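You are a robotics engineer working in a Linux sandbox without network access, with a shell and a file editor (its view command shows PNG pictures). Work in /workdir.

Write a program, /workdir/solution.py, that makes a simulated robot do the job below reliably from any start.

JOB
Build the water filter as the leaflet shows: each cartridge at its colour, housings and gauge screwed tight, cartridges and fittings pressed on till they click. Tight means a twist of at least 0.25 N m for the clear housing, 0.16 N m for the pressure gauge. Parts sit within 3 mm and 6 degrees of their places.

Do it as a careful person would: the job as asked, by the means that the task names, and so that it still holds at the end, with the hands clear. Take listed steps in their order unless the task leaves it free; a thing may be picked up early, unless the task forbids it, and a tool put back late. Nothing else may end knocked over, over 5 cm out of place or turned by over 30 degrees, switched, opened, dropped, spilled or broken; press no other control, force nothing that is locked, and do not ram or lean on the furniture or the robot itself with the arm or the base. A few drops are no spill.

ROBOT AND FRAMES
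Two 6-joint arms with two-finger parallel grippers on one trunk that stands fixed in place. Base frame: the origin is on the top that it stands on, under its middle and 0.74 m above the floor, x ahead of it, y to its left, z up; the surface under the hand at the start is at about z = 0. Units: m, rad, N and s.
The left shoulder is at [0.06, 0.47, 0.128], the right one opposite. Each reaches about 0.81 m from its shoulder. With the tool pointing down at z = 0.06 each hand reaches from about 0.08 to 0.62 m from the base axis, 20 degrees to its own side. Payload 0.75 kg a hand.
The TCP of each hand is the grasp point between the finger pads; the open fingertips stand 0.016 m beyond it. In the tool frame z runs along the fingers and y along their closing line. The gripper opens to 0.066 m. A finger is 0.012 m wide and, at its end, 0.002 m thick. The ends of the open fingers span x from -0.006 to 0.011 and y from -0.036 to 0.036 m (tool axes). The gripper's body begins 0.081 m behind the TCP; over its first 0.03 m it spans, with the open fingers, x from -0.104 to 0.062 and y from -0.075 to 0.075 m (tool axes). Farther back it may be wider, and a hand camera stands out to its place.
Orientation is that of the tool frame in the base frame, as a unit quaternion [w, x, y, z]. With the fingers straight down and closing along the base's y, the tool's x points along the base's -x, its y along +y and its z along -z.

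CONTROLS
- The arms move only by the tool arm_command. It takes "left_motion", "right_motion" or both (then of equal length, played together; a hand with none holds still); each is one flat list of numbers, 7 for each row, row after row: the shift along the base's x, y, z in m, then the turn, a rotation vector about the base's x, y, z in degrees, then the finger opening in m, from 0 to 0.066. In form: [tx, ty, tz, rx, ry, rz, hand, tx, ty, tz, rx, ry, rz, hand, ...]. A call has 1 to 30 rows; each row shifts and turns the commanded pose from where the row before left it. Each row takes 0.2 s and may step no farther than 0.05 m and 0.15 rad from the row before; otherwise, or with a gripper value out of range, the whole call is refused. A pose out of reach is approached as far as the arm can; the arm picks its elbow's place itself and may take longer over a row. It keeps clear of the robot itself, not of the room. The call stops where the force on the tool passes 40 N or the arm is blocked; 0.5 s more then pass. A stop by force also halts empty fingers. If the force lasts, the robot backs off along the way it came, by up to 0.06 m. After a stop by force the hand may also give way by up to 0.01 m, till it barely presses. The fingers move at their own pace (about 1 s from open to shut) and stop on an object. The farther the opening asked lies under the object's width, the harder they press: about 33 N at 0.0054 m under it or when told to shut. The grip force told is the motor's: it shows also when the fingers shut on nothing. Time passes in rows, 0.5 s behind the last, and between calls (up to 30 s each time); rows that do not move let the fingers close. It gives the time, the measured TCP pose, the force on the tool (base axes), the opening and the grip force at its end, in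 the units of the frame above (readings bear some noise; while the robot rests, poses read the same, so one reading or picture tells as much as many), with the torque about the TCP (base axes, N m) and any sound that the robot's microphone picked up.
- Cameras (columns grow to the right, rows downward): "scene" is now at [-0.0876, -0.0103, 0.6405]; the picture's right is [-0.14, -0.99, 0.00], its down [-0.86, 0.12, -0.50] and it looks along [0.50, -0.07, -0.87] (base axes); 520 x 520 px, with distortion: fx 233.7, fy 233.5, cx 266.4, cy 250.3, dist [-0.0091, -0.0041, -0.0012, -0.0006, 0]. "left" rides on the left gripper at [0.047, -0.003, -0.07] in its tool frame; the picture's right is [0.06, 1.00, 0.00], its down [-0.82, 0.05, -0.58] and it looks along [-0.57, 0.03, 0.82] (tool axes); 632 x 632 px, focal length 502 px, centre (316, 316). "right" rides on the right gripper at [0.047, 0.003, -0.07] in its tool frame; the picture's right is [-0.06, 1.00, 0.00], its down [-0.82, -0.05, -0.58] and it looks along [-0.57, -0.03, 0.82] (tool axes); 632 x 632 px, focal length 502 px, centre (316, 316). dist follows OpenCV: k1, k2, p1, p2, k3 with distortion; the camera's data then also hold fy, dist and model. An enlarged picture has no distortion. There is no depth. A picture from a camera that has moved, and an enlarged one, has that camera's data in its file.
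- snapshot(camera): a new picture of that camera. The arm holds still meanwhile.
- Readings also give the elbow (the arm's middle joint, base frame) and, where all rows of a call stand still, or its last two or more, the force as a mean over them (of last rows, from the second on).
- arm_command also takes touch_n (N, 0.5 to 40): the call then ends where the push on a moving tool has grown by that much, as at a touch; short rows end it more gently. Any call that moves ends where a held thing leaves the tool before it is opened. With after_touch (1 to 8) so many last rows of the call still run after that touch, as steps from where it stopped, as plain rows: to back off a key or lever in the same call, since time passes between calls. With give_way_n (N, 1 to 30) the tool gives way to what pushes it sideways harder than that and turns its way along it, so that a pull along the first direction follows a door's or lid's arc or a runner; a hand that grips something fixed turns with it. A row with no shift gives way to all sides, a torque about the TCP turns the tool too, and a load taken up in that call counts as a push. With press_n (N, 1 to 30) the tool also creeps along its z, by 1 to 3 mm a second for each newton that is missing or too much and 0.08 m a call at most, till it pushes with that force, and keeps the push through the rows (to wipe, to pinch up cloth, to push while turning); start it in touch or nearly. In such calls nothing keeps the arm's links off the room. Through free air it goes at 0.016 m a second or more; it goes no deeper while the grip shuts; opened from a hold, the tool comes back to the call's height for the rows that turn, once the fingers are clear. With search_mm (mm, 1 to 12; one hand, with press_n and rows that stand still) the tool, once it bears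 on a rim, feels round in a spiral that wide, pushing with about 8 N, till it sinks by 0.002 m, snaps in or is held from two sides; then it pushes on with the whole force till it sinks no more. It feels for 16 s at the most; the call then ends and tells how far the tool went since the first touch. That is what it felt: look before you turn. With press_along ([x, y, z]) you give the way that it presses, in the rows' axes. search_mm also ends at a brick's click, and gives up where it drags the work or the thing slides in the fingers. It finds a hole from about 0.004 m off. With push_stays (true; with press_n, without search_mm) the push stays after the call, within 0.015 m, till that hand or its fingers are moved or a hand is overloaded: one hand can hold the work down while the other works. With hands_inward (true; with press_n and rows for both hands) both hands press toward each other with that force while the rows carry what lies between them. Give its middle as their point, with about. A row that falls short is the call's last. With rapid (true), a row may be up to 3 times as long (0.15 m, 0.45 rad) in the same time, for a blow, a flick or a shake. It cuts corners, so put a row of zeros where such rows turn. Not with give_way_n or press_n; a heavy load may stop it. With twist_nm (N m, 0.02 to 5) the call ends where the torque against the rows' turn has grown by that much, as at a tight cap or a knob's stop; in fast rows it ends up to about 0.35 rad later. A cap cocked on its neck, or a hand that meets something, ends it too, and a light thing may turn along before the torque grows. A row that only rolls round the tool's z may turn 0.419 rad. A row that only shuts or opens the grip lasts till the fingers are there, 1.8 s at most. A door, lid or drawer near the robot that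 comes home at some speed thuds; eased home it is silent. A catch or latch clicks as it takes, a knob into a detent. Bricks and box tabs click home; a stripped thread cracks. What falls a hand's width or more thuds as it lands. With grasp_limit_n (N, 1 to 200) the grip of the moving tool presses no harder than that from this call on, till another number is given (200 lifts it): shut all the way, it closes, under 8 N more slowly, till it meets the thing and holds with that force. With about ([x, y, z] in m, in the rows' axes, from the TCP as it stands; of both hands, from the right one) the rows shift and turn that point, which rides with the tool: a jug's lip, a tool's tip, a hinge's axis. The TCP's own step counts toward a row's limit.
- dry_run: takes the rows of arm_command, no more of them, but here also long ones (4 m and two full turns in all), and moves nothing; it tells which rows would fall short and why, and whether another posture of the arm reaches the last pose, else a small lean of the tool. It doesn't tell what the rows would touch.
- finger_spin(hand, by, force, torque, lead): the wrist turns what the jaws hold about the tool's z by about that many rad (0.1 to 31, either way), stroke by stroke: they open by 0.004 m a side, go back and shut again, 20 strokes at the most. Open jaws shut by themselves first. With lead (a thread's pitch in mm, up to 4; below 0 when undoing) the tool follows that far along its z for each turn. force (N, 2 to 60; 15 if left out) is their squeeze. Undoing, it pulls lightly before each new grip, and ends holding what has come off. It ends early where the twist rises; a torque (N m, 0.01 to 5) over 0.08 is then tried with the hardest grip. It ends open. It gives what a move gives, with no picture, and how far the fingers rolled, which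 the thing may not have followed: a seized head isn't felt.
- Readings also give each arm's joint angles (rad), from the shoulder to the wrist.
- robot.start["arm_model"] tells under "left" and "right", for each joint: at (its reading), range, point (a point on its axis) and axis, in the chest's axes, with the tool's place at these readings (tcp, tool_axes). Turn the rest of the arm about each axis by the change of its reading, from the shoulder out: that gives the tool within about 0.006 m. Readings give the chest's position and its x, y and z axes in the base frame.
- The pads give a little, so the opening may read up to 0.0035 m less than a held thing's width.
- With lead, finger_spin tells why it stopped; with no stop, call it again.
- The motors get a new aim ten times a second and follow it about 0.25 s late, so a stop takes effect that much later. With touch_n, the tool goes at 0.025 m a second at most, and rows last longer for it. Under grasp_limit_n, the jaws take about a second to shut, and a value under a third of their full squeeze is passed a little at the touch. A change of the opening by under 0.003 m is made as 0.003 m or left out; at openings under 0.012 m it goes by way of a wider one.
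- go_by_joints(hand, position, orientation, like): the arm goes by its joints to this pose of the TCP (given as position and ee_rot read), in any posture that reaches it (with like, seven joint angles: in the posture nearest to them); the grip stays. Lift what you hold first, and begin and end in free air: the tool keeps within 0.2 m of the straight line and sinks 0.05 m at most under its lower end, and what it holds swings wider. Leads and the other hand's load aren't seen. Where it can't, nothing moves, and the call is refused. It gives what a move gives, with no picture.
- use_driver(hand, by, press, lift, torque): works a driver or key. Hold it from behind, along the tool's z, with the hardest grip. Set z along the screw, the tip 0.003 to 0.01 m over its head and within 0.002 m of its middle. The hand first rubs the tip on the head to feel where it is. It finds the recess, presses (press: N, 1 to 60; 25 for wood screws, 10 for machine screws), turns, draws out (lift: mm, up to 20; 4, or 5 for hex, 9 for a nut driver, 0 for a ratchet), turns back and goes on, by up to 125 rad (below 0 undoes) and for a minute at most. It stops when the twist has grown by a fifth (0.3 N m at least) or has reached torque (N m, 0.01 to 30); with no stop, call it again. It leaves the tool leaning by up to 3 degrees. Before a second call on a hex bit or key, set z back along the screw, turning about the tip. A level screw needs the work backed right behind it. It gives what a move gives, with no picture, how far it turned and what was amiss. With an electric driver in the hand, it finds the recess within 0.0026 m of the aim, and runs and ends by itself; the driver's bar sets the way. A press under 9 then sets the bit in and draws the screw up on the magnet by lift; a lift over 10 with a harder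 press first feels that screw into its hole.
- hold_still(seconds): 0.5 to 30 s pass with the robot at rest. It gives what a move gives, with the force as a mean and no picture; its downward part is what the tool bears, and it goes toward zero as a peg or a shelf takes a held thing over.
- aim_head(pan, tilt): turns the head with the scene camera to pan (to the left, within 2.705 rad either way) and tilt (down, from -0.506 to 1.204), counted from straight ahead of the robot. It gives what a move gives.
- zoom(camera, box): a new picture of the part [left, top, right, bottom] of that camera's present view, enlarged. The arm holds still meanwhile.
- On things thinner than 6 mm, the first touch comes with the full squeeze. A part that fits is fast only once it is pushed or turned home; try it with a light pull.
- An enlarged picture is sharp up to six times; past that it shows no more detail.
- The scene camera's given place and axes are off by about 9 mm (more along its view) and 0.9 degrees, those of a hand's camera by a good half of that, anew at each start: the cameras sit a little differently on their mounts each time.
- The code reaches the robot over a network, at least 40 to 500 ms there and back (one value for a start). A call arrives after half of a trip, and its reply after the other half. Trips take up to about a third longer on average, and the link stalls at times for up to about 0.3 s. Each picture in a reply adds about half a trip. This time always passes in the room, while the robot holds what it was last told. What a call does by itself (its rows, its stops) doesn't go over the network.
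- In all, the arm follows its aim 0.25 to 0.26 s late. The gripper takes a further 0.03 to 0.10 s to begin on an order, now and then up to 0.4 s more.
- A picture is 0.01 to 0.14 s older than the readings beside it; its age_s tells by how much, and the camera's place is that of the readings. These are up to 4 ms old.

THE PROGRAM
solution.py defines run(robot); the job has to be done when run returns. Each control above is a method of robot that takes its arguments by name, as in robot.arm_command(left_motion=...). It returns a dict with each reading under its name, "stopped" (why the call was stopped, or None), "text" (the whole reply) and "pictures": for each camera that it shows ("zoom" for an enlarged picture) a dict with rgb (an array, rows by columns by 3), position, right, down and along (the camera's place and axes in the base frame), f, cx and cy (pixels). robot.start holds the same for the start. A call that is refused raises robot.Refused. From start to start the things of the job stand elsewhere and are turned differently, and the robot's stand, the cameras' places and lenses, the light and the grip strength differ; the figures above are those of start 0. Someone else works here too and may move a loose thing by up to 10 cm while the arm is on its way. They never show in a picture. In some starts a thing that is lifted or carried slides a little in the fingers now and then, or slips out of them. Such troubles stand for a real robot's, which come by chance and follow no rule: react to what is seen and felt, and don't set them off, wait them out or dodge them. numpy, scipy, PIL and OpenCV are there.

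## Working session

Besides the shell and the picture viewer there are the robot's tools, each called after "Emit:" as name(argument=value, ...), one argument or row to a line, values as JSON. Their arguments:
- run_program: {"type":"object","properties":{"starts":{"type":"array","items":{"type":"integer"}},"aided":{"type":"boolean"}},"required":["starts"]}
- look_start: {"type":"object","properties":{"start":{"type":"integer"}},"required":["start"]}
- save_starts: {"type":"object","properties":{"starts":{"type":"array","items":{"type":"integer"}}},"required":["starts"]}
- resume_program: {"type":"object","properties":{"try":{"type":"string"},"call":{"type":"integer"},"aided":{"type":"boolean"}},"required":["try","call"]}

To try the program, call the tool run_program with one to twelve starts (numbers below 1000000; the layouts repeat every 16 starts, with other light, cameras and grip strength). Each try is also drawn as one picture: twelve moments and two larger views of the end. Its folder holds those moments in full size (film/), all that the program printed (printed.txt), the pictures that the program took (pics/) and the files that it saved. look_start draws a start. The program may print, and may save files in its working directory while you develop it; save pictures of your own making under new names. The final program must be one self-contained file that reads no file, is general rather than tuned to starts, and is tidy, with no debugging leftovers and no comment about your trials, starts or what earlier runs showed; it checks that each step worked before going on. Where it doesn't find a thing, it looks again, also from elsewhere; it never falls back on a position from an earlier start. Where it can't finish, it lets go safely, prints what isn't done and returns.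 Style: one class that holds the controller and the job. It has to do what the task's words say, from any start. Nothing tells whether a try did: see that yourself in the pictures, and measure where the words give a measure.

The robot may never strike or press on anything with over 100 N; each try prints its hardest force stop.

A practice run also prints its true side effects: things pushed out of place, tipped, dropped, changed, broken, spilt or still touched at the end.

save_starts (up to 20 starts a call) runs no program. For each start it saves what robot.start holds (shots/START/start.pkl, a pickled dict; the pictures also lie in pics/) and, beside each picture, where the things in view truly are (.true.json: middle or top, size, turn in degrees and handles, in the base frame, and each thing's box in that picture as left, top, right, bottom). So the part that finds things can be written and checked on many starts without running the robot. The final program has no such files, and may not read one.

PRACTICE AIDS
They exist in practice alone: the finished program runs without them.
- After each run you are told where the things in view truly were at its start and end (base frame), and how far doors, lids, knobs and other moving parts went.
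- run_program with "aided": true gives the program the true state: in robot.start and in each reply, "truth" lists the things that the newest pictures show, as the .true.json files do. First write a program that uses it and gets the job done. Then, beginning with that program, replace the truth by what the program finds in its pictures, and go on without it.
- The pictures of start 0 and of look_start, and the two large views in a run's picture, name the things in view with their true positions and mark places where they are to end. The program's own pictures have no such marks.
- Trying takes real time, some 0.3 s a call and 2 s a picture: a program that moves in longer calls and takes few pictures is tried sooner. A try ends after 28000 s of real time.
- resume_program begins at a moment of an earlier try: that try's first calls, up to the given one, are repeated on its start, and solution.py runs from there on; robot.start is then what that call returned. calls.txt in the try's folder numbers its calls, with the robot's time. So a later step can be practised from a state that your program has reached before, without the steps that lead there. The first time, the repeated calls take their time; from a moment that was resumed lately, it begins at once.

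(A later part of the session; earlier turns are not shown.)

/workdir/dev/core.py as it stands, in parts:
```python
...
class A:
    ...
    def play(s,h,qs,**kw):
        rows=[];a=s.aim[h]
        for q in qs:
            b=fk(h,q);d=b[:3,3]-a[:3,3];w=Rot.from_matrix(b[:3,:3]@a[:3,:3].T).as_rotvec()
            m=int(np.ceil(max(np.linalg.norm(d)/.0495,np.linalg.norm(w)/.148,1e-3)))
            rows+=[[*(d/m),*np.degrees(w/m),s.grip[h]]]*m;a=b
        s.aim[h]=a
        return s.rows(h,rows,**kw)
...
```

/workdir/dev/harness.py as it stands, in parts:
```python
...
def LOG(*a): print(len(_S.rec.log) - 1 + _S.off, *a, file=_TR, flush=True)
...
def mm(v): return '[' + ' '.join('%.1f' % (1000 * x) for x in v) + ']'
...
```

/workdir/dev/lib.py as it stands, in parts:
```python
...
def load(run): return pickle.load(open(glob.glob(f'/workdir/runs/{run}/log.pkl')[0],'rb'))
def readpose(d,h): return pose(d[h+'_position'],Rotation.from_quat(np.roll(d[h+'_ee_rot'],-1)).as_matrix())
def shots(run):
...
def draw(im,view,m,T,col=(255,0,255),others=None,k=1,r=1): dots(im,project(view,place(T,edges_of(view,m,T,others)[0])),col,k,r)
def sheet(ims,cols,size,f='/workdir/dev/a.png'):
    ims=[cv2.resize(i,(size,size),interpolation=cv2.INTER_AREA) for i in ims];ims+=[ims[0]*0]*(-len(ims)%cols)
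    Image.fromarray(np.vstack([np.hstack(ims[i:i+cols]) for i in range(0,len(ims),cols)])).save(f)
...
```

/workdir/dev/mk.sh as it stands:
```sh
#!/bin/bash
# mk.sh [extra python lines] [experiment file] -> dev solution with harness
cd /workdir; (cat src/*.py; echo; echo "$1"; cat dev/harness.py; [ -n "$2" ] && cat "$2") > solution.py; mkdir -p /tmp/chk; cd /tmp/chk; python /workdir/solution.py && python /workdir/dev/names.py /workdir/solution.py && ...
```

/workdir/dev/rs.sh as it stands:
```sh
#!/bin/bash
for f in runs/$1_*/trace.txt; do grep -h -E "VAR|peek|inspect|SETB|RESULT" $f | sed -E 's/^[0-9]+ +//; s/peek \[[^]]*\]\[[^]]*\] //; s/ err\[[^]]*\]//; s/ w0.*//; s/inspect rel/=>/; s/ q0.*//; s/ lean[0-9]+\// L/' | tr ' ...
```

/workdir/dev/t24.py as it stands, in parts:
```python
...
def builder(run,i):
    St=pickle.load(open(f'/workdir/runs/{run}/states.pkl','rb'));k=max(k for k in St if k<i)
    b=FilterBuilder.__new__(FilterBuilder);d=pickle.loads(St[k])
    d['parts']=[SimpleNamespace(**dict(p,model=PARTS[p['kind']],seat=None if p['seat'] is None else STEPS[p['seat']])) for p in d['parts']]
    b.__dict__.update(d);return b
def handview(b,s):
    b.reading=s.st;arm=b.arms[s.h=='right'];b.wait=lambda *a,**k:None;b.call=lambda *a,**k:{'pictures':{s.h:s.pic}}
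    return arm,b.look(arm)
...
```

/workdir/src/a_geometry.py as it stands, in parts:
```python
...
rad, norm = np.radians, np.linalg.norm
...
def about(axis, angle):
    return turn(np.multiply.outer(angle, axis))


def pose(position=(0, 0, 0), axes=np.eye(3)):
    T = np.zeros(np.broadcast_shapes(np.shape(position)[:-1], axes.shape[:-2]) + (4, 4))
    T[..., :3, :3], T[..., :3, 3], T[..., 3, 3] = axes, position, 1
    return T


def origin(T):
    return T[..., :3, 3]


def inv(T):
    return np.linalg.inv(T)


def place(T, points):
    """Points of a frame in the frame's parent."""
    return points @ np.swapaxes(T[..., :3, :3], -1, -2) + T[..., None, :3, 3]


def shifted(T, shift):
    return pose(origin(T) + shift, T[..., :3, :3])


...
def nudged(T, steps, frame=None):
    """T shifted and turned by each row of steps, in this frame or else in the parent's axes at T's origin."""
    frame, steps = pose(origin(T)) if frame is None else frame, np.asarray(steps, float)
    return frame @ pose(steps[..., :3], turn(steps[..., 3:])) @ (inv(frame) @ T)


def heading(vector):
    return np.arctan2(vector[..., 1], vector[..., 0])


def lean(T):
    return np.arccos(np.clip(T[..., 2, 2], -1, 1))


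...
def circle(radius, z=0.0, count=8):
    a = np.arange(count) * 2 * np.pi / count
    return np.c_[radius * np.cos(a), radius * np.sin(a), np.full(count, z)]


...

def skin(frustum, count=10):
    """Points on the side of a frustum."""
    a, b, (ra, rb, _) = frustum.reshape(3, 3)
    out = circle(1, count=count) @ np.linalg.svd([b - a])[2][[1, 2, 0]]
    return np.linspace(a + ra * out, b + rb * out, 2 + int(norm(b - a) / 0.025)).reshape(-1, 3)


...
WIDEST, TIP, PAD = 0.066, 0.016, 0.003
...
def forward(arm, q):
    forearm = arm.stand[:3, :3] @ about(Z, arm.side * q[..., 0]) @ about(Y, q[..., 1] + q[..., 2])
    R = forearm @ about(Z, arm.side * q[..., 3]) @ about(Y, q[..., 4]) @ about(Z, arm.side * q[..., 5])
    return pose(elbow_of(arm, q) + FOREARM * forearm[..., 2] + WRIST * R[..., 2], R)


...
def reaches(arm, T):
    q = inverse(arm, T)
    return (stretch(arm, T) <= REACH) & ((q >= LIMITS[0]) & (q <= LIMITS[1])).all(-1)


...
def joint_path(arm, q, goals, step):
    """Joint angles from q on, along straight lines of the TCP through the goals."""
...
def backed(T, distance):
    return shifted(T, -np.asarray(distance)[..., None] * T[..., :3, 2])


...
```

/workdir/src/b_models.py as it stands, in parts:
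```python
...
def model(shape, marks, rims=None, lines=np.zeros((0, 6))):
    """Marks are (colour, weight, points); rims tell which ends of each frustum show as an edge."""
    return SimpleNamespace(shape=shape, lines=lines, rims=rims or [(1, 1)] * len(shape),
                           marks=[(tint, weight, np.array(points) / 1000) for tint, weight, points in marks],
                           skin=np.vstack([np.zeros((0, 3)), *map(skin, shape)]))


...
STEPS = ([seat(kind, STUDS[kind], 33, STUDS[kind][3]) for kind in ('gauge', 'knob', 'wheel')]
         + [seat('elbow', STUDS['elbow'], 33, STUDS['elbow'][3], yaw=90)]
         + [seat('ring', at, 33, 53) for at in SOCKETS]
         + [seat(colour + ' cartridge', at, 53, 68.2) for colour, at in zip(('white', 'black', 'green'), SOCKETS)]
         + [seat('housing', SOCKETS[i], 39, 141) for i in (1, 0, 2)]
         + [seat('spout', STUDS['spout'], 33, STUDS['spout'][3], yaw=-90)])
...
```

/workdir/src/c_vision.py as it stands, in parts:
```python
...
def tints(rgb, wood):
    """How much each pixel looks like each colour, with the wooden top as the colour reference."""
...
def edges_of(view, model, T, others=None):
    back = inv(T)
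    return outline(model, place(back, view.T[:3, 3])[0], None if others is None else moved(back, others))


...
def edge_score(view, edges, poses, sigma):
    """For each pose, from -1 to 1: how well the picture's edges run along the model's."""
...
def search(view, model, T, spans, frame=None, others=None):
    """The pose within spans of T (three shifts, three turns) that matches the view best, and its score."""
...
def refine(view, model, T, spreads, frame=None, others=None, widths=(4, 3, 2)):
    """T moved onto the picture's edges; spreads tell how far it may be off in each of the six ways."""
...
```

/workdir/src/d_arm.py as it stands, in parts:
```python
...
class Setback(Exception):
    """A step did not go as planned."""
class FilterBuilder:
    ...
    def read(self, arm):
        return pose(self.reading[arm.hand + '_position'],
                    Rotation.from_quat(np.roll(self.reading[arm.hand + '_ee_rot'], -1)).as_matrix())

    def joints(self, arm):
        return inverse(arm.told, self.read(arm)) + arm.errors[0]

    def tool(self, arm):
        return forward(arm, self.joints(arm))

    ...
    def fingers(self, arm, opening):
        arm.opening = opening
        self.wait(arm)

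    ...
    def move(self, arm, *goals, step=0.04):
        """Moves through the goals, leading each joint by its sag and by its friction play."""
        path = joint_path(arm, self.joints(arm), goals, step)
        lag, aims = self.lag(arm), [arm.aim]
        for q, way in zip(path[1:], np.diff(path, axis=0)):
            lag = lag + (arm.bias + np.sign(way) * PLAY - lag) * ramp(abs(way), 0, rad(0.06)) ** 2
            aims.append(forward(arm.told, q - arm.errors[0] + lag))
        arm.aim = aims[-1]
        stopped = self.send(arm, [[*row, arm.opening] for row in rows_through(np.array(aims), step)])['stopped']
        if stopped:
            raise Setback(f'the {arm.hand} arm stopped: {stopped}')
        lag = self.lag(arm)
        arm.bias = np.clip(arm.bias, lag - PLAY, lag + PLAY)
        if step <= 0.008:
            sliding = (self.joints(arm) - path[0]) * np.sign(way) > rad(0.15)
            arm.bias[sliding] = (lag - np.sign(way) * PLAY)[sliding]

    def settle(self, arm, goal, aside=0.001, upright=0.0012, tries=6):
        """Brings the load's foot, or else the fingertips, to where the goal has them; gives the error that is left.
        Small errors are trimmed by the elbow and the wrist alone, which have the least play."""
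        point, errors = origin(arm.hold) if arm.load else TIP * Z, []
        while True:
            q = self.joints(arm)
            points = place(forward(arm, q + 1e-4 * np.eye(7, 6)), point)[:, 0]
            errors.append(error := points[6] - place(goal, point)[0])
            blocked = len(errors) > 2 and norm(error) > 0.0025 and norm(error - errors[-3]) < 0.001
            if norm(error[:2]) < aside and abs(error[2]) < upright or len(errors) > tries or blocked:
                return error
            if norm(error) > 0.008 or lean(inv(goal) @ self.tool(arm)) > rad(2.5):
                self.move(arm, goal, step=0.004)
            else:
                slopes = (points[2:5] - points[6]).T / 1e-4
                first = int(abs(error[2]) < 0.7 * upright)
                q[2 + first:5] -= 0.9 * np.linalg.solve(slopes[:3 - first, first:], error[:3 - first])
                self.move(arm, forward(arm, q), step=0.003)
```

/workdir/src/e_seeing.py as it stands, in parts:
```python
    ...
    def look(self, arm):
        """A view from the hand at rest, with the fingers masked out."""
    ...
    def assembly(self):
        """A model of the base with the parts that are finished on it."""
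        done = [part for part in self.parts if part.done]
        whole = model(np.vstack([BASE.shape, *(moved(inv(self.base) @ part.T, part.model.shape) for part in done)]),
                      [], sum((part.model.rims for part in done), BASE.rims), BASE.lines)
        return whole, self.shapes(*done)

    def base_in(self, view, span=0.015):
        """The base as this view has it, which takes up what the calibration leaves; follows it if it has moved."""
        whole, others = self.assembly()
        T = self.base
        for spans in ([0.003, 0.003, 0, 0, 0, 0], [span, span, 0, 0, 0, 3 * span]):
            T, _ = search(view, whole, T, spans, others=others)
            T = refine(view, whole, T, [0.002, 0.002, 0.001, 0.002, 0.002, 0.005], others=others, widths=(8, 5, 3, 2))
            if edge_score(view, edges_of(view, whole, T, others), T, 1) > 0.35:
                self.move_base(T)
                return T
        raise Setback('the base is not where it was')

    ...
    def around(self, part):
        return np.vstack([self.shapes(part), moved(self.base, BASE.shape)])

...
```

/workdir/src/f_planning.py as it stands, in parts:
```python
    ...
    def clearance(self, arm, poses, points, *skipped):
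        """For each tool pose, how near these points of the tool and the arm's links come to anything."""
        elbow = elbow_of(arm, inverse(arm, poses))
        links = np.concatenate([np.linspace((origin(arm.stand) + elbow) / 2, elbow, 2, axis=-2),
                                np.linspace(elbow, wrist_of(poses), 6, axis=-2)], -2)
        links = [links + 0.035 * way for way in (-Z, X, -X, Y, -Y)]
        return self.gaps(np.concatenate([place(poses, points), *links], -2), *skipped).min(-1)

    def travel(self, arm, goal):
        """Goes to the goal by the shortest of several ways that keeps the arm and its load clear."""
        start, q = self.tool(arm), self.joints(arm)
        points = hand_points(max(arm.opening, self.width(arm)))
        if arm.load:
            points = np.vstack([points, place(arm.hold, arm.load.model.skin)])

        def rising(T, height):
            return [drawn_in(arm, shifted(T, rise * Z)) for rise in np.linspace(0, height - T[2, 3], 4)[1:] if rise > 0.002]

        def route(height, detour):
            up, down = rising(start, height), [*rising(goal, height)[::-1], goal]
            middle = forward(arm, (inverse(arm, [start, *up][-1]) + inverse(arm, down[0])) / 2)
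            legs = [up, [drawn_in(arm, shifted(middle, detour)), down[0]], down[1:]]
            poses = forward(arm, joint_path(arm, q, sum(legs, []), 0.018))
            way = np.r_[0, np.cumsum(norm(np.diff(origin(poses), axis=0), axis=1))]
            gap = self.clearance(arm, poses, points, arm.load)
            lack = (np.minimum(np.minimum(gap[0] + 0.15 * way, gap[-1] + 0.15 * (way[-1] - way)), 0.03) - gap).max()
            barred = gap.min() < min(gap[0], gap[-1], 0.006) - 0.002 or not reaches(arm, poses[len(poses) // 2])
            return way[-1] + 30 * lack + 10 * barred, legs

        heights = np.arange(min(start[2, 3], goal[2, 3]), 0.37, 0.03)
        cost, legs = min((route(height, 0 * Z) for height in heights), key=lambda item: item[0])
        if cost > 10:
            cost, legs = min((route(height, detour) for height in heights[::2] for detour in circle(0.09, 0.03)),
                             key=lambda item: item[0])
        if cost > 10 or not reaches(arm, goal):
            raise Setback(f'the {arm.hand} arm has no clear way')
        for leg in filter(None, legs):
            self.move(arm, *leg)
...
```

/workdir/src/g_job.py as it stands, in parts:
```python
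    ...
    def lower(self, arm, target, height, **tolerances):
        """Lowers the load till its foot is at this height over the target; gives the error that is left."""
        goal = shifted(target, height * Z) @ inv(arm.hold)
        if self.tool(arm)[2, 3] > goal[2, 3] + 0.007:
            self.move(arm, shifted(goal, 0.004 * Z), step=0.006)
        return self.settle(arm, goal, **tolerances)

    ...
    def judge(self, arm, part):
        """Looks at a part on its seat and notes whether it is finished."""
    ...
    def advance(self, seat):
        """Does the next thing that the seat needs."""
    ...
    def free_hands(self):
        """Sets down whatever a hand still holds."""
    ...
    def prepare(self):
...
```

```bash
cd /workdir/dev && cat > calls.py <<'E'
from lib import *
run,a,b=sys.argv[1],int(sys.argv[2]),int(sys.argv[3]);L=load(run)
for i in range(a,min(b+1,len(L))):
    n,kw,r=L[i]
    if isinstance(r,str): print(i,n,r[:200]);continue
    h=next((k[:-7] for k in kw if k.endswith('_motion')),kw.get('hand'))
    if not h: print(i,n);continue
    m=np.reshape(kw.get(h+'_motion',[0]*7),(-1,7));T=readpose(r,h)
    print(i,h[0],len(m),(1e3*m[:,:3].sum(0)).round(1),m[:,3:6].sum(0).round(1),'g%.0f'%(1e3*m[-1,6]),'->',(1e3*origin(T)).round(1),'tilt%.0f'%np.degrees(np.pi-lean(T)),'F',np.round(r[h+'_ft_force']),'w%.1f'%(1e3*r[h+'_grip_width']),{k:v for k,v in kw.items() if not k.endswith('_motion')} or '',(r['stopped'] or '')[:70])
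E
python calls.py 027_start4 74 86; python calls.py 027_start1 146 154
cat > t31.py <<'E'
from t24 import *
ims=[]
for run,i in(('027_start4',77),('027_start2',95),('027_start5',83)):
    s=[s for s in shots(run) if s.i==i][0];b=builder(run,i);arm,v=handview(b,s)
    whole,others=b.assembly();im=s.pic['rgb'].copy();draw(im,v,whole,b.base,(0,255,0))
    T,q=search(v,whole,b.base,[.003,.003,0,0,0,0]);T=refine(v,whole,T,[0.002, 0.002, 0.001, 0.002, 0.002, 0.005],widths=(8,5,3,2))
    draw(im,v,whole,T,(255,0,255));ims.append(im);print(q,edge_score(v,edges_of(v,whole,T),T,1),origin(T)-origin(b.base))
sheet(ims,3,520)
E
python t31.py
```

```text
74 r 9 [-158.9  167.3    0.3] [ 0.6  0.4 44.3] g0 -> [362.6  26.  133.1] tilt6 F [-4. -6. -2.] w6.0  
75 r 5 [ -2.6  -0.9 -48.5] [0.2 0.2 0.4] g0 -> [358.4  24.5  71.2] tilt6 F [6. 9. 1.] w6.0  
76 r 2 [0. 0. 0.] [0 0 0] g0 -> [358.3  24.4  71.2] tilt6 F [5. 8. 0.] w6.0  
77 snapshot
78 r 3 [-0.4 -0.8  8.5] [-1.1  0.7 -0.1] g0 -> [357.5  24.3  91.2] tilt6 F [-4. -6. -1.] w6.0  
79 r 9 [-169.1    5.9   11. ] [  1.9  -1.7 -14.8] g0 -> [188.4  29.5  93.6] tilt6 F [2. 7. 0.] w6.0  
80 r 5 [  1.4   1.7 -65.4] [-0.9  0.5 -0.7] g0 -> [189.4  33.6  49.5] tilt7 F [-0. -2. 12.] w6.0  
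81 r 8 [ -0.3  -3.7 -29.1] [-1.9  0.6 -0.1] g0 -> [183.1  35.2  32.2] tilt7 F [-0.  1. -1.] w7.3  stopped in row 7 (right hand): the force on the tool passed its limit 
82 r 2 [ 7.9 -3.3 -3.7] [-2.   0.2 -0.7] g0 -> [187.7  32.8  37. ] tilt6 F [-2. -5. -0.] w7.3  
83 r 6 [  1.3  -2.6 -17.3] [-0.6  0.3 -0.6] g0 -> [186.4  34.2  35.7] tilt6 F [-5. -8. 16.] w7.3  
84 r 7 [  3.6  -2.9 -17.4] [-0.6 -0.2  0.2] g0 -> [183.8  37.2  32.9] tilt7 F [ -8. -12.  27.] w7.3  
85 r 7 [  5.4  -6.1 -14. ] [-1.8  0.3 -0.7] g0 -> [181.8  38.4  30.6] tilt7 F [-13. -18.  34.] w7.3  
86 r 7 [  7.3  -6.8 -11.4] [-1.7  0.3 -1.2] g0 -> [179.6  39.   29.2] tilt7 F [-0.  2.  2.] w7.3  stopped in row 5 (right hand): the force on the tool passed its limit 
146 r 5 [  4.5   0.4 -35.2] [-0.3 -0.1 -0.8] g20 -> [503.3 -50.1  42.6] tilt14 F [-7. -5.  0.] w20.4  
147 r 4 [ 1.7  3.5 -9.6] [0.2 0.1 0.2] g20 -> [505.9 -47.8  32.6] tilt14 F [-5. -5. -0.] w20.4  
148 r 2 [-0.1  1.4  0.3] [ 0.4  0.  -0.1] g20 -> [506.6 -45.7  33.1] tilt14 F [1. 0. 0.] w20.4  
149 r 2 [-1.4 -1.2 -0.5] [-0.3  0.4  0. ] g20 -> [505.  -46.5  31.4] tilt14 F [ 0. -1. -0.] w20.4  
150 r 4 [2.7 1.  4.1] [ 0.2 -0.7  0. ] g20 -> [504.8 -46.9  33.3] tilt14 F [-4. -5. -0.] w20.4  
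151 r 2 [1.5 1.1 0.5] [ 0.3 -0.5  0. ] g20 -> [507.4 -45.3  32.4] tilt15 F [3. 3. 0.] w20.4  
152 r 3 [-2.5 -1.3 -0.7] [-0.4  0.7 -0. ] g20 -> [504.9 -46.2  30.8] tilt14 F [-0. -1.  1.] w20.4  
153 r 4 [2.7 0.7 4.6] [ 0.1 -0.7  0.1] g20 -> [507.3 -45.   38.7] tilt14 F [-5. -4. -0.] w20.4  
154 r 4 [-15.8  -8.2  51.4] [ 0.3 -0.4  0.8] g20 -> [494.  -54.4  74. ] tilt14 F [ 3.  3. -2.] w20.4  
0.257147469913087 0.2507508761117351 [0.0015 0.0009 0.0003]
0.2456291766845652 0.27931718315466597 [-0.0005 -0.0006 -0.0011]
0.3028449470055532 0.30360097414393916 [0.0006 0.0011 0.0009]
```

View /workdir/dev/a.png

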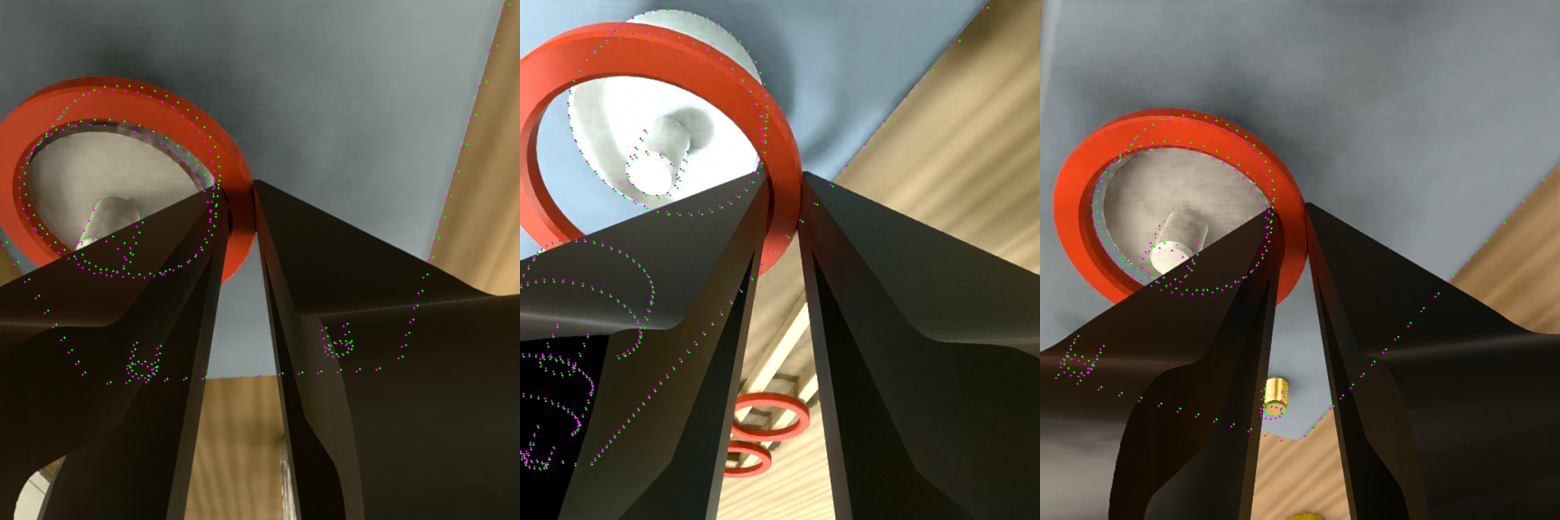

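```bash
cd /workdir/dev && cat > t32.py <<'E'
from lib import *
F=[]
for run in glob.glob('../runs/026_*'):
    for n,kw,r in load(run.split('/')[-1]):
        if n=='arm_command' and not isinstance(r,str):
            h=next(k[:-7] for k in kw if k.endswith('_motion'));F.append(r[h+'_ft_force'])
F=np.array(F);print(len(F),np.percentile(F[:,2],[0,1,5,50,95,99,100]),np.percentile(norm(F[:,:2],axis=1),[50,95,100]))
E
python t32.py
cd /workdir && python - <<'E'
p='src/e_seeing.py';s=open(p).read()
s=s.replace('''        whole, others = self.assembly()
        T = self.base
''','''        whole, others = self.assembly()
        T = self.base
        if any(arm.load and arm.load.kind == 'ring' for arm in self.arms):
            view.open = view.open * cv2.erode((view.tints['red'] < 0.3).astype('u1'), np.ones((5, 5), 'u1'))
''').replace("T, 1) > 0.35:\n                self.move_base","T, 1) > 0.3:\n                self.move_base");open(p,'w').write(s)

p='src/f_planning.py';s=open(p).read()
old=s[s.index("            poses = forward(arm, joint_path(arm, q, sum(legs"):s.index("        heights = np.arange(min(start")]
new='''            poses = forward(arm, joint_path(arm, q, sum(legs, []), 0.018))
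            steps = np.diff(origin(poses), axis=0)
            gap = self.clearance(arm, poses, points, arm.load)
            risk = ((0.03 - np.minimum(gap[1:], gap[:-1])) / 0.008) ** 2 @ norm(steps[:, :2], axis=1)
            barred = gap.min() < min(gap[0], gap[-1], 0.008) - 0.002 or not reaches(arm, poses[len(poses) // 2])
            return norm(steps, axis=1).sum() + risk + 10 * barred, legs

'''
s=s.replace(old,new)
s=s.replace("place(arm.hold, arm.load.model.skin)])","place(arm.hold, arm.load.model.skin), place(arm.hold, circle(0.012))])")
open(p,'w').write(s)
p='src/a_geometry.py';s=open(p).read()
s=s.replace('''def skin(frustum, count=10):
    """Points on the side of a frustum."""
    a, b, (ra, rb, _) = frustum.reshape(3, 3)
    out = circle(1, count=count) @''','''def skin(frustum):
    """Points on the side of a frustum."""
    a, b, (ra, rb, _) = frustum.reshape(3, 3)
    out = circle(1, count=int(np.clip(600 * ra, 6, 16))) @''');open(p,'w').write(s)

p='src/d_arm.py';s=open(p).read()
s=s.replace('''        if stopped:
            raise Setback(f'the {arm.hand} arm stopped''','''        if stopped and 'left the tool' in stopped and not arm.load:
            return self.move(arm, *goals, step=step)
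        if stopped:
            raise Setback(f'the {arm.hand} arm stopped''')
old=s[s.index("    def settle(self"):]
new='''    def settle(self, arm, goal, aside=0.001, upright=0.0012, tries=10):
        """Brings the load's foot, or else the fingertips, to where the goal has them; gives the error that is left.
        Small errors are trimmed by the elbow and the wrist alone, which have the least play."""
        point, errors = origin(arm.hold) if arm.load else TIP * Z, []
        while True:
            q = self.joints(arm)
            points = place(forward(arm, q + 1e-4 * np.eye(7, 6)), point)[:, 0]
            errors.append(error := points[6] - place(goal, point)[0])
            leeway = max(len(errors) / 4, 1)
            stuck = len(errors) > 2 and norm(error) > 0.0025 and norm(error - errors[-3]) < 0.001
            if (norm(error[:2]) < leeway * aside and abs(error[2]) < leeway * upright or len(errors) > tries
                    or stuck or self.reading[arm.hand + '_ft_force'][2] > 7 and error[2] > upright):
                return error
            if norm(error) > 0.008 or lean(inv(goal) @ self.tool(arm)) > rad(2.5):
                self.move(arm, goal, step=0.004)
            else:
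                slopes = (points[2:5] - points[6]).T / 1e-4
                first = int(abs(error[2]) < 0.7 * upright)
                q[2 + first:5] -= 0.9 * np.linalg.solve(slopes[:3 - first, first:], error[:3 - first])
                self.move(arm, forward(arm, q), step=0.003)
'''
s=s.replace(old,new);open(p,'w').write(s)
E
cat > dev/x2.py <<'E'
def _hk(self,arm,target):
    k=(_S.n+int(abs(self.robot.start['right_position'][0])*1e4))%3;_S.n+=1;_S.target=target;LOG('VAR',k)
    pads = place(target @ inv(arm.hold), 0.013 * Z)[0]
    far = (origin(target) - pads) * [1, 1, 0] / norm((origin(target) - pads)[:2]);_S.far=far
    dipped = lambda tilt: nudged(target, [0, 0, 0, *np.cross(Z, far) * rad(tilt)], pose(origin(target) - 0.022 * far))
    go=lambda tilt,h,x: self.move(arm, shifted(dipped(tilt), .001*(h * Z + x * far)) @ inv(arm.hold), step=0.002)
    if k==0:
        self.lower(arm,target,.003,aside=.0005,upright=.0015)
        self.peek(arm)
        go(0,-4,0)
    else:
        self.lower(arm, shifted(dipped(8), .0035 * far), .008, upright=0.002)
        self.lower(arm, shifted(dipped(8), .0035 * far), .002, aside=0.0012, upright=0.001, tries=3)
        go(8,2,-2)
        self.peek(arm)
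        if k==1: go(0,-4,-1)
        else: go(2,-4,-1);go(0,-6,0)
    self.peek(arm)
    part=arm.load
    self.fingers(arm,.02)
    self.peek(arm,True)
    arm.load=None;g=self.tool(arm)
    self.move(arm,shifted(g,.02*Z),step=.006)
    self.move(arm,backed(self.tool(arm),.035))
    part.seat=_S.seat;part.clicked=False
    self.judge(arm,part)
    raise Done
class Done(Exception): pass
FilterBuilder.hook_ring=_hk;_S.n=0
def _peek(self,arm,free=False):
    v=self.look(arm);T0=self.tool(arm)@arm.hold
    F=pose(origin(_S.target),about(Z,heading(_S.far)))
    T=refine(v,arm.load.model,T0,[.001,.001,.002,.08,.08,0],others=self.around(arm.load),widths=(10,6,3,2))
    f=lambda T:mm(origin(inv(F)@T))+str(np.degrees((inv(F)@T)[:2,2]).round(0))
    tip=mm(place(inv(F)@self.tool(arm),np.array([PAD,0,TIP]))[0])
    if free:
        t=min([t for t in _S.rec.truth if t['name']=='red seal ring'],key=lambda t:norm(origin(T0)-t['centre']))
        LOG('peek open','tip'+tip,'z%.0f'%(1e3*t['centre'][2]-56),'L%d'%t['tilt'])
    else: LOG('peek',f(T),'tip'+tip)
FilterBuilder.peek=_peek
def _build(self):
    self.prepare()
    for seat in STEPS[4:7]:
        _S.seat=seat
        try:
            try: self.free_hands();self.advance(seat)
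            except Done: pass
            p=next(p for p in self.parts if p.seat is seat)
            if not p.done and lean(p.T)<rad(22): self.advance(seat)
            LOG('RESULT',p.done)
        except Setback as e: LOG('RESULT','None')
FilterBuilder.build=_build
E
dev/mk.sh "" dev/x2.py
```

```text
734 [-3.7   -3.1   -2.7    0.1    2.     3.503  7.1  ] [ 3.1843  7.8243 11.0802]
1464 /workdir/solution.py
```

Emit:
run_program(
  starts=[1,2,3,4],
  aided=true,
)

```text
start 1: the program ran to its end; ended at 386 s after 212 calls; force stops 0; side effects: none; picture: runs/028_start1/film.png
truly, at the start (base frame, m): red seal ring middle [0.475, 0.054, 0.015], turned -75.0 degrees; red seal ring middle [0.494, -0.015, 0.015], turned -75.0 degrees; red seal ring middle [0.513, -0.085, 0.015], turned -75.0 degrees; white cartridge middle [0.212, 0.302, 0.044], turned 68.0 degrees; clear housing middle [0.225, -0.388, 0.064], turned -47.0 degrees; black cartridge middle [0.164, 0.109, 0.044], turned -165.0 degrees; clear housing middle [0.237, -0.268, 0.064], turned -133.0 degrees; green cartridge middle [0.385, 0.249, 0.044], turned 101.0 degrees; clear housing middle [0.454, -0.22, 0.064], turned 11.0 degrees; inlet elbow middle [0.085, 0.193, 0.018], turned 46.0 degrees; blue knob middle [0.126, -0.218, 0.014], turned 171.0 degrees; swan neck spout middle [0.452, -0.369, 0.07], turned 27.0 degrees; yellow month wheel middle [0.325, 0.267, 0.007], turned 88.0 degrees; pressure gauge middle [0.367, 0.37, 0.017], turned 90.0 degrees; scrap tray middle [0.405, -0.64, 0.011], turned -90.0 degrees; valve cartridge middle [0.305, -0.67, 0.03], turned -90.0 degrees
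truly, at the end (base frame, m): red seal ring middle [0.32, 0.084, 0.036], turned -19.0 degrees; red seal ring middle [0.323, -0.08, 0.036], turned -59.0 degrees; red seal ring middle [0.321, 0.003, 0.049], turned -21.0 degrees; white cartridge middle [0.212, 0.302, 0.044], turned 68.0 degrees; clear housing middle [0.225, -0.388, 0.064], turned -47.0 degrees; black cartridge middle [0.164, 0.109, 0.044], turned -165.0 degrees; clear housing middle [0.237, -0.268, 0.064], turned -133.0 degrees; green cartridge middle [0.385, 0.249, 0.044], turned 101.0 degrees; clear housing middle [0.454, -0.22, 0.064], turned 11.0 degrees; inlet elbow middle [0.085, 0.193, 0.018], turned 46.0 degrees; blue knob middle [0.126, -0.218, 0.014], turned 171.0 degrees; swan neck spout middle [0.452, -0.369, 0.07], turned 27.0 degrees; yellow month wheel middle [0.325, 0.267, 0.007], turned 88.0 degrees; pressure gauge middle [0.367, 0.37, 0.017], turned 90.0 degrees; filter base middle [0.302, 0.001, 0.035], turned -89.0 degrees; ring rest middle [0.495, -0.014, 0.006], turned -76.0 degrees
cpu 46

start 2: the program ran to its end; ended at 395 s after 220 calls; force stops 0; side effects: none; picture: runs/028_start2/film.png
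truly, at the start (base frame, m): red seal ring middle [0.449, -0.014, 0.015], turned -78.0 degrees; red seal ring middle [0.464, -0.084, 0.015], turned -78.0 degrees; red seal ring middle [0.479, -0.155, 0.015], turned -78.0 degrees; white cartridge middle [0.213, 0.296, 0.044], turned 139.0 degrees; clear housing middle [0.116, -0.274, 0.064], turned 18.0 degrees; black cartridge middle [0.095, 0.18, 0.044], turned -46.0 degrees; clear housing middle [0.295, -0.295, 0.064], turned -19.0 degrees; green cartridge middle [0.31, 0.26, 0.044], turned -154.0 degrees; clear housing middle [0.438, -0.252, 0.064], turned 136.0 degrees; inlet elbow middle [0.394, 0.263, 0.018], turned 179.0 degrees; blue knob middle [0.375, -0.394, 0.014], turned 100.0 degrees; swan neck spout middle [0.085, -0.098, 0.07], turned 148.0 degrees; yellow month wheel middle [0.132, 0.044, 0.007], turned 42.0 degrees; pressure gauge middle [0.422, 0.429, 0.017], turned -165.0 degrees; filter base middle [0.315, 0.0, 0.035], turned -90.0 degrees; ring rest middle [0.464, -0.084, 0.006], turned -78.0 degrees
truly, at the end (base frame, m): red seal ring middle [0.343, 0.073, 0.05], turned -123.0 degrees; red seal ring middle [0.333, -0.001, 0.049], turned -72.0 degrees; red seal ring middle [0.328, -0.083, 0.036], turned -65.0 degrees; white cartridge middle [0.213, 0.296, 0.044], turned 139.0 degrees; clear housing middle [0.116, -0.274, 0.064], turned 18.0 degrees; black cartridge middle [0.095, 0.18, 0.044], turned -46.0 degrees; clear housing middle [0.295, -0.295, 0.064], turned -19.0 degrees; green cartridge middle [0.31, 0.26, 0.044], turned -154.0 degrees; clear housing middle [0.438, -0.252, 0.064], turned 136.0 degrees; inlet elbow middle [0.394, 0.263, 0.018], turned 179.0 degrees; blue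 knob middle [0.375, -0.394, 0.014], turned 100.0 degrees; swan neck spout middle [0.085, -0.098, 0.07], turned 148.0 degrees; yellow month wheel middle [0.132, 0.044, 0.007], turned 42.0 degrees; pressure gauge middle [0.422, 0.429, 0.017], turned -165.0 degrees; filter base middle [0.311, -0.001, 0.035], turned -92.0 degrees; ring rest middle [0.465, -0.088, 0.006], turned -78.0 degrees
cpu 54

start 3: the program ran to its end; ended at 302 s after 189 calls; force stops 0; side effects: none; picture: runs/028_start3/film.png
truly, at the start (base frame, m): red seal ring middle [0.481, 0.057, 0.015], turned -75.0 degrees; red seal ring middle [0.5, -0.013, 0.015], turned -75.0 degrees; red seal ring middle [0.519, -0.082, 0.015], turned -75.0 degrees; white cartridge middle [0.353, 0.248, 0.044], turned -25.0 degrees; clear housing middle [0.223, -0.364, 0.064], turned 161.0 degrees; black cartridge middle [0.19, 0.16, 0.044], turned -118.0 degrees; clear housing middle [0.256, -0.252, 0.064], turned -148.0 degrees; green cartridge middle [0.435, 0.226, 0.044], turned -99.0 degrees; clear housing middle [0.501, -0.202, 0.064], turned -30.0 degrees; inlet elbow middle [0.247, 0.423, 0.018], turned 104.0 degrees; blue knob middle [0.118, 0.036, 0.014], turned 105.0 degrees; swan neck spout middle [0.112, -0.166, 0.07], turned 138.0 degrees; yellow month wheel middle [0.177, 0.234, 0.007], turned 157.0 degrees; pressure gauge middle [0.283, 0.326, 0.017], turned 55.0 degrees; foot flange middle [0.305, -0.58, 0.006], turned -90.0 degrees; scrap tray middle [0.405, -0.64, 0.011], turned -90.0 degrees
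truly, at the end (base frame, m): red seal ring middle [0.33, 0.077, 0.05], turned -23.0 degrees; red seal ring middle [0.325, -0.085, 0.036], turned -59.0 degrees; red seal ring middle [0.328, 0.001, 0.05], turned -84.0 degrees; white cartridge middle [0.353, 0.248, 0.044], turned -25.0 degrees; clear housing middle [0.223, -0.364, 0.064], turned 161.0 degrees; black cartridge middle [0.19, 0.16, 0.044], turned -118.0 degrees; clear housing middle [0.256, -0.252, 0.064], turned -148.0 degrees; green cartridge middle [0.435, 0.226, 0.044], turned -99.0 degrees; clear housing middle [0.501, -0.202, 0.064], turned -30.0 degrees; inlet elbow middle [0.247, 0.423, 0.018], turned 104.0 degrees; blue knob middle [0.118, 0.036, 0.014], turned 105.0 degrees; swan neck spout middle [0.112, -0.166, 0.07], turned 138.0 degrees; yellow month wheel middle [0.177, 0.234, 0.007], turned 157.0 degrees; pressure gauge middle [0.283, 0.326, 0.017], turned 55.0 degrees; filter base middle [0.308, -0.002, 0.035], turned -92.0 degrees; ring rest middle [0.5, -0.013, 0.006], turned -75.0 degrees
cpu 46

start 4: the program ran to its end; ended at 309 s after 177 calls; force stops 0; side effects: wf base is still touched; picture: runs/028_start4/film.png
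truly, at the start (base frame, m): red seal ring middle [0.54, -0.013, 0.015], turned -93.0 degrees; red seal ring middle [0.536, -0.084, 0.015], turned -93.0 degrees; red seal ring middle [0.531, -0.156, 0.015], turned -93.0 degrees; white cartridge middle [0.331, 0.273, 0.044], turned -148.0 degrees; clear housing middle [0.207, -0.241, 0.064], turned -25.0 degrees; black cartridge middle [0.256, 0.207, 0.044], turned -44.0 degrees; clear housing middle [0.26, -0.343, 0.064], turned -61.0 degrees; green cartridge middle [0.445, 0.196, 0.044], turned 124.0 degrees; clear housing middle [0.498, -0.248, 0.064], turned -87.0 degrees; inlet elbow middle [0.207, 0.397, 0.018], turned -48.0 degrees; blue knob middle [0.425, -0.465, 0.014], turned -32.0 degrees; swan neck spout middle [0.393, -0.311, 0.07], turned 117.0 degrees; yellow month wheel middle [0.185, 0.296, 0.007], turned -155.0 degrees; pressure gauge middle [0.479, 0.384, 0.017], turned -106.0 degrees; filter base middle [0.365, -0.05, 0.035], turned -90.0 degrees; ring rest middle [0.536, -0.084, 0.006], turned -93.0 degrees
truly, at the end (base frame, m): red seal ring middle [0.54, -0.013, 0.015], turned -93.0 degrees; red seal ring middle [0.377, -0.133, 0.058], turned -57.0 degrees; red seal ring middle [0.379, -0.052, 0.051], turned -96.0 degrees; white cartridge middle [0.331, 0.273, 0.044], turned -148.0 degrees; clear housing middle [0.207, -0.241, 0.064], turned -25.0 degrees; black cartridge middle [0.256, 0.207, 0.044], turned -44.0 degrees; clear housing middle [0.26, -0.343, 0.064], turned -61.0 degrees; green cartridge middle [0.445, 0.196, 0.044], turned 124.0 degrees; clear housing middle [0.498, -0.248, 0.064], turned -87.0 degrees; inlet elbow middle [0.207, 0.397, 0.018], turned -48.0 degrees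; blue knob middle [0.425, -0.465, 0.014], turned -32.0 degrees; swan neck spout middle [0.393, -0.311, 0.07], turned 117.0 degrees; yellow month wheel middle [0.185, 0.296, 0.007], turned -155.0 degrees; pressure gauge middle [0.479, 0.384, 0.017], turned -106.0 degrees; filter base middle [0.359, -0.051, 0.05], turned -92.0 degrees; ring rest middle [0.536, -0.085, 0.006], turned -93.0 degrees
cpu 47
```

```bash
cd /workdir && dev/rs.sh 028
```

```text
VAR 0 tip[-25.0 3.1 5.0] tip[-25.1 1.3 0.8] peek open tip[-25.1 1.6 0.8] z-8 L15 =>[-0.2 0.3 12.8] L15 =>[-0.2 0.2 -0.1] L0 True
VAR 1 tip[-20.8 1.6 3.8] tip[-22.7 0.5 3.1] peek open tip[-29.5 1.5 2.9] z-7 L18 =>[-0.1 0.1 13.7] L18 =>[-0.2 -0.1 12.6] L20 False
VAR 2 tip[-21.9 1.5 4.6] tip[-23.3 -0.4 3.7] peek open tip[-30.4 0.1 3.6] z-2 L4 =>[0.1 -0.2 4.5] L0 =>[-5.4 0.6 -0.4] L0 True
VAR 2 tip[-21.7 -2.5 3.6] tip[-24.6 -0.3 2.3] peek open tip[-31.3 -1.4 2.7] z-7 L18 =>[0.8 -1.3 12.3] L18 =>[9.8 -7.2 14.4] L29 False
VAR 0 tip[-24.1 -2.9 6.0] tip[-23.8 -1.8 2.3] peek open tip[-24.3 -2.3 0.4] z-6 L20 =>[0.9 0.1 15.3] L20 =>[2.6 0.5 13.5] L30 False
VAR 1 tip[-24.1 -1.9 6.2] tip[-24.9 -2.2 -0.9] peek open tip[-31.5 -3.1 -0.7] z-4 L2 =>[-0.2 0.2 4.2] L0 =>[-3.6 0.8 0.3] L0 True
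VAR 2 tip[-21.2 2.9 5.0] tip[-27.2 3.4 -3.8] peek open tip[-33.8 4.4 -3.6] z-4 L15 =>[-0.8 -0.5 14.5] L24 False
VAR 0 tip[-25.1 -2.0 3.5] tip[-25.8 -1.1 -0.6] peek open tip[-32.5 -2.5 -0.7] z-6 L29 =>[-0.1 2.4 14.5] L30 False
VAR 1 tip[-24.2 2.5 4.3] tip[-25.1 2.9 1.6] peek open tip[-32.4 3.8 1.8] z-4 L4 =>[0.1 -0.6 3.0] L0 =>[0.3 -0.2 0.4] L0 True
SETBACK the base is not where it was None
VAR 2 tip[-25.0 3.1 1.2] tip[-25.1 2.6 0.3] peek open tip[-29.6 3.3 0.3] z-20 L0 =>[0.3 -0.2 4.1] L0 False
VAR 0 tip[-24.7 3.2 5.0] tip[-24.5 1.7 1.9] peek open tip[-27.1 1.9 2.0] z-10 L11 =>[-0.2 -0.1 10.5] L11 SETBACK the base is not where it was None
```

```bash
cd /workdir && grep -h -E "VAR|peek|inspect|SETB|base_in|arm_" runs/028_start{1,4}/trace.txt | cut -c1-110; python dev/calls.py 028_start4 166 177
```

```text
87   base_in [0.0 0.0 -0.6] q0.43
87 VAR 0
91 peek [-0.1 0.4 2.3][ 0. -0.] tip[-25.0 3.1 5.0]
94 peek [-0.3 -1.5 -1.7][-0.  0.] tip[-25.1 1.3 0.8]
97 peek open tip[-25.1 1.6 0.8] z-8 L15
101   base_in [0.0 0.0 -0.8] q0.70
101   inspect rel[-0.2 0.3 12.8] err[0.2 -0.3 1.0] lean13/15 q0.70
111     arm_ row 5 (left hand): the held thing left the tool; the commanded pose is now the measured one
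114   base_in [0.0 0.0 -0.6] q0.75
114   inspect rel[-0.2 0.2 -0.1] err[11.9 -3.8 0.2] lean1/0 q0.75
134   base_in [0.0 0.0 -0.3] q0.37
134 VAR 1
144 peek [3.6 -1.0 -1.2][ 8. -0.] tip[-20.8 1.6 3.8]
147 peek [2.2 -2.1 1.5][-0.  0.] tip[-22.7 0.5 3.1]
150 peek open tip[-29.5 1.5 2.9] z-7 L18
154   base_in [0.0 0.0 -0.2] q0.36
154   inspect rel[-0.1 0.1 13.7] err[8.6 -4.1 0.9] lean17/18 q0.36
163   base_in [0.0 0.0 -0.6] q0.39
163   inspect rel[-0.2 -0.1 12.6] err[7.2 -5.6 -0.2] lean14/20 q0.39
183   base_in [0.0 0.0 -0.1] q0.49
183 VAR 2
190 peek [2.4 -0.6 -0.6][7. 0.] tip[-21.9 1.5 4.6]
194 peek [1.3 -2.6 1.7][0. 1.] tip[-23.3 -0.4 3.7]
197 peek open tip[-30.4 0.1 3.6] z-2 L4
201   base_in [0.0 0.0 -0.1] q0.61
201   inspect rel[0.1 -0.2 4.5] err[4.9 -4.3 4.8] lean4/0 q0.61
209     arm_ row 4 (right hand): the held thing left the tool; the commanded pose is now the measured one
212   base_in [0.0 0.0 0.7] q0.33
212   inspect rel[-5.4 0.6 -0.4] err[6.5 -1.4 -0.1] lean0/0 q0.33
77 SETBACK the base is not where it was
105   base_in [0.0 0.0 -0.0] q0.39
105 VAR 2
111 peek [-0.9 0.4 -1.7][10.  1.] tip[-25.0 3.1 1.2]
115 peek [-0.6 -0.4 -0.8][-1. -0.] tip[-25.1 2.6 0.3]
118 peek open tip[-29.6 3.3 0.3] z-20 L0
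122   base_in [0.0 0.0 0.0] q0.55
122   inspect rel[0.3 -0.2 4.1] err[0.3 -1.4 4.2] lean22/0 q0.55
145   base_in [0.0 0.0 -0.9] q0.32
145 VAR 0
154 peek [-0.4 1.1 2.6][ 0. -0.] tip[-24.7 3.2 5.0]
157 peek [-0.5 -0.6 -0.1][ 0. -0.] tip[-24.5 1.7 1.9]
160 peek open tip[-27.1 1.9 2.0] z-10 L11
164   base_in [0.0 0.0 0.4] q0.61
164   inspect rel[-0.2 -0.1 10.5] err[0.2 0.2 0.8] lean10/11 q0.61
177 SETBACK the base is not where it was
166 r 15 [-172.3 -355.7  115.8] [ -2.3   6.3 -45.2] g20 -> [ 234.8 -510.2  283.3] tilt0 F [2. 0. 1.] w19.8  
167 r 28 [ 144.8  376.2 -168.3] [  1.4   4.3 121.2] g47 -> [ 376.6 -135.9  111.8] tilt5 F [-3. -4. -1.] w46.7  
168 r 5 [  7.7  -2.9 -46.8] [ 1.  -1.   0.1] g47 -> [ 382.3 -136.5   69.4] tilt3 F [-2. -2.  5.] w46.5  
169 r 5 [  2.2  -2.1 -11.4] [ 0.1 -0.  -0.7] g47 -> [ 384.8 -137.5   57.4] tilt3 F [1. 1. 2.] w46.7  
170 r 2 [ 1.5  0.1 -0. ] [ 0.  -0.4  0.1] g47 -> [ 386.1 -137.7   55.4] tilt3 F [ 1. -0.  0.] w46.7  
171 r 3 [0.3 1.9 3.1] [ 0.3  0.2 -0.1] g47 -> [ 385.5 -138.7   55.4] tilt3 F [-2. -2.  0.] w46.7  
172 r 3 [0.5 1.6 1.4] [ 0.3 -0.  -0.1] g47 -> [ 386.8 -137.5   56.4] tilt3 F [-4. -3. -0.] w46.7  
173 r 5 [0. 0. 0.] [0. 0. 0.] g47 -> [ 387.9 -136.4   55. ] tilt2 F [-3. -3. 11.] w46.2 {'press_n': 4, 'press_along': [0, 0, -1]} 
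174 r 6 [-1.2  0.8 23.5] [ 0.6 -0.5  0.2] g47 -> [ 385.  -138.    56.9] tilt3 F [ 0.  0. -2.] w46.7  
175 r 5 [-0.5 -1.7 60.3] [ 0.4 -1.   0.3] g20 -> [ 379.  -137.1   81.4] tilt7 F [  6.   9. -23.] w42.5  
176 r 2 [0. 0. 0.] [0. 0. 0.] g20 -> [ 379.  -137.    81.9] tilt7 F [  6.   9. -23.] w42.5  
177 snapshot
```

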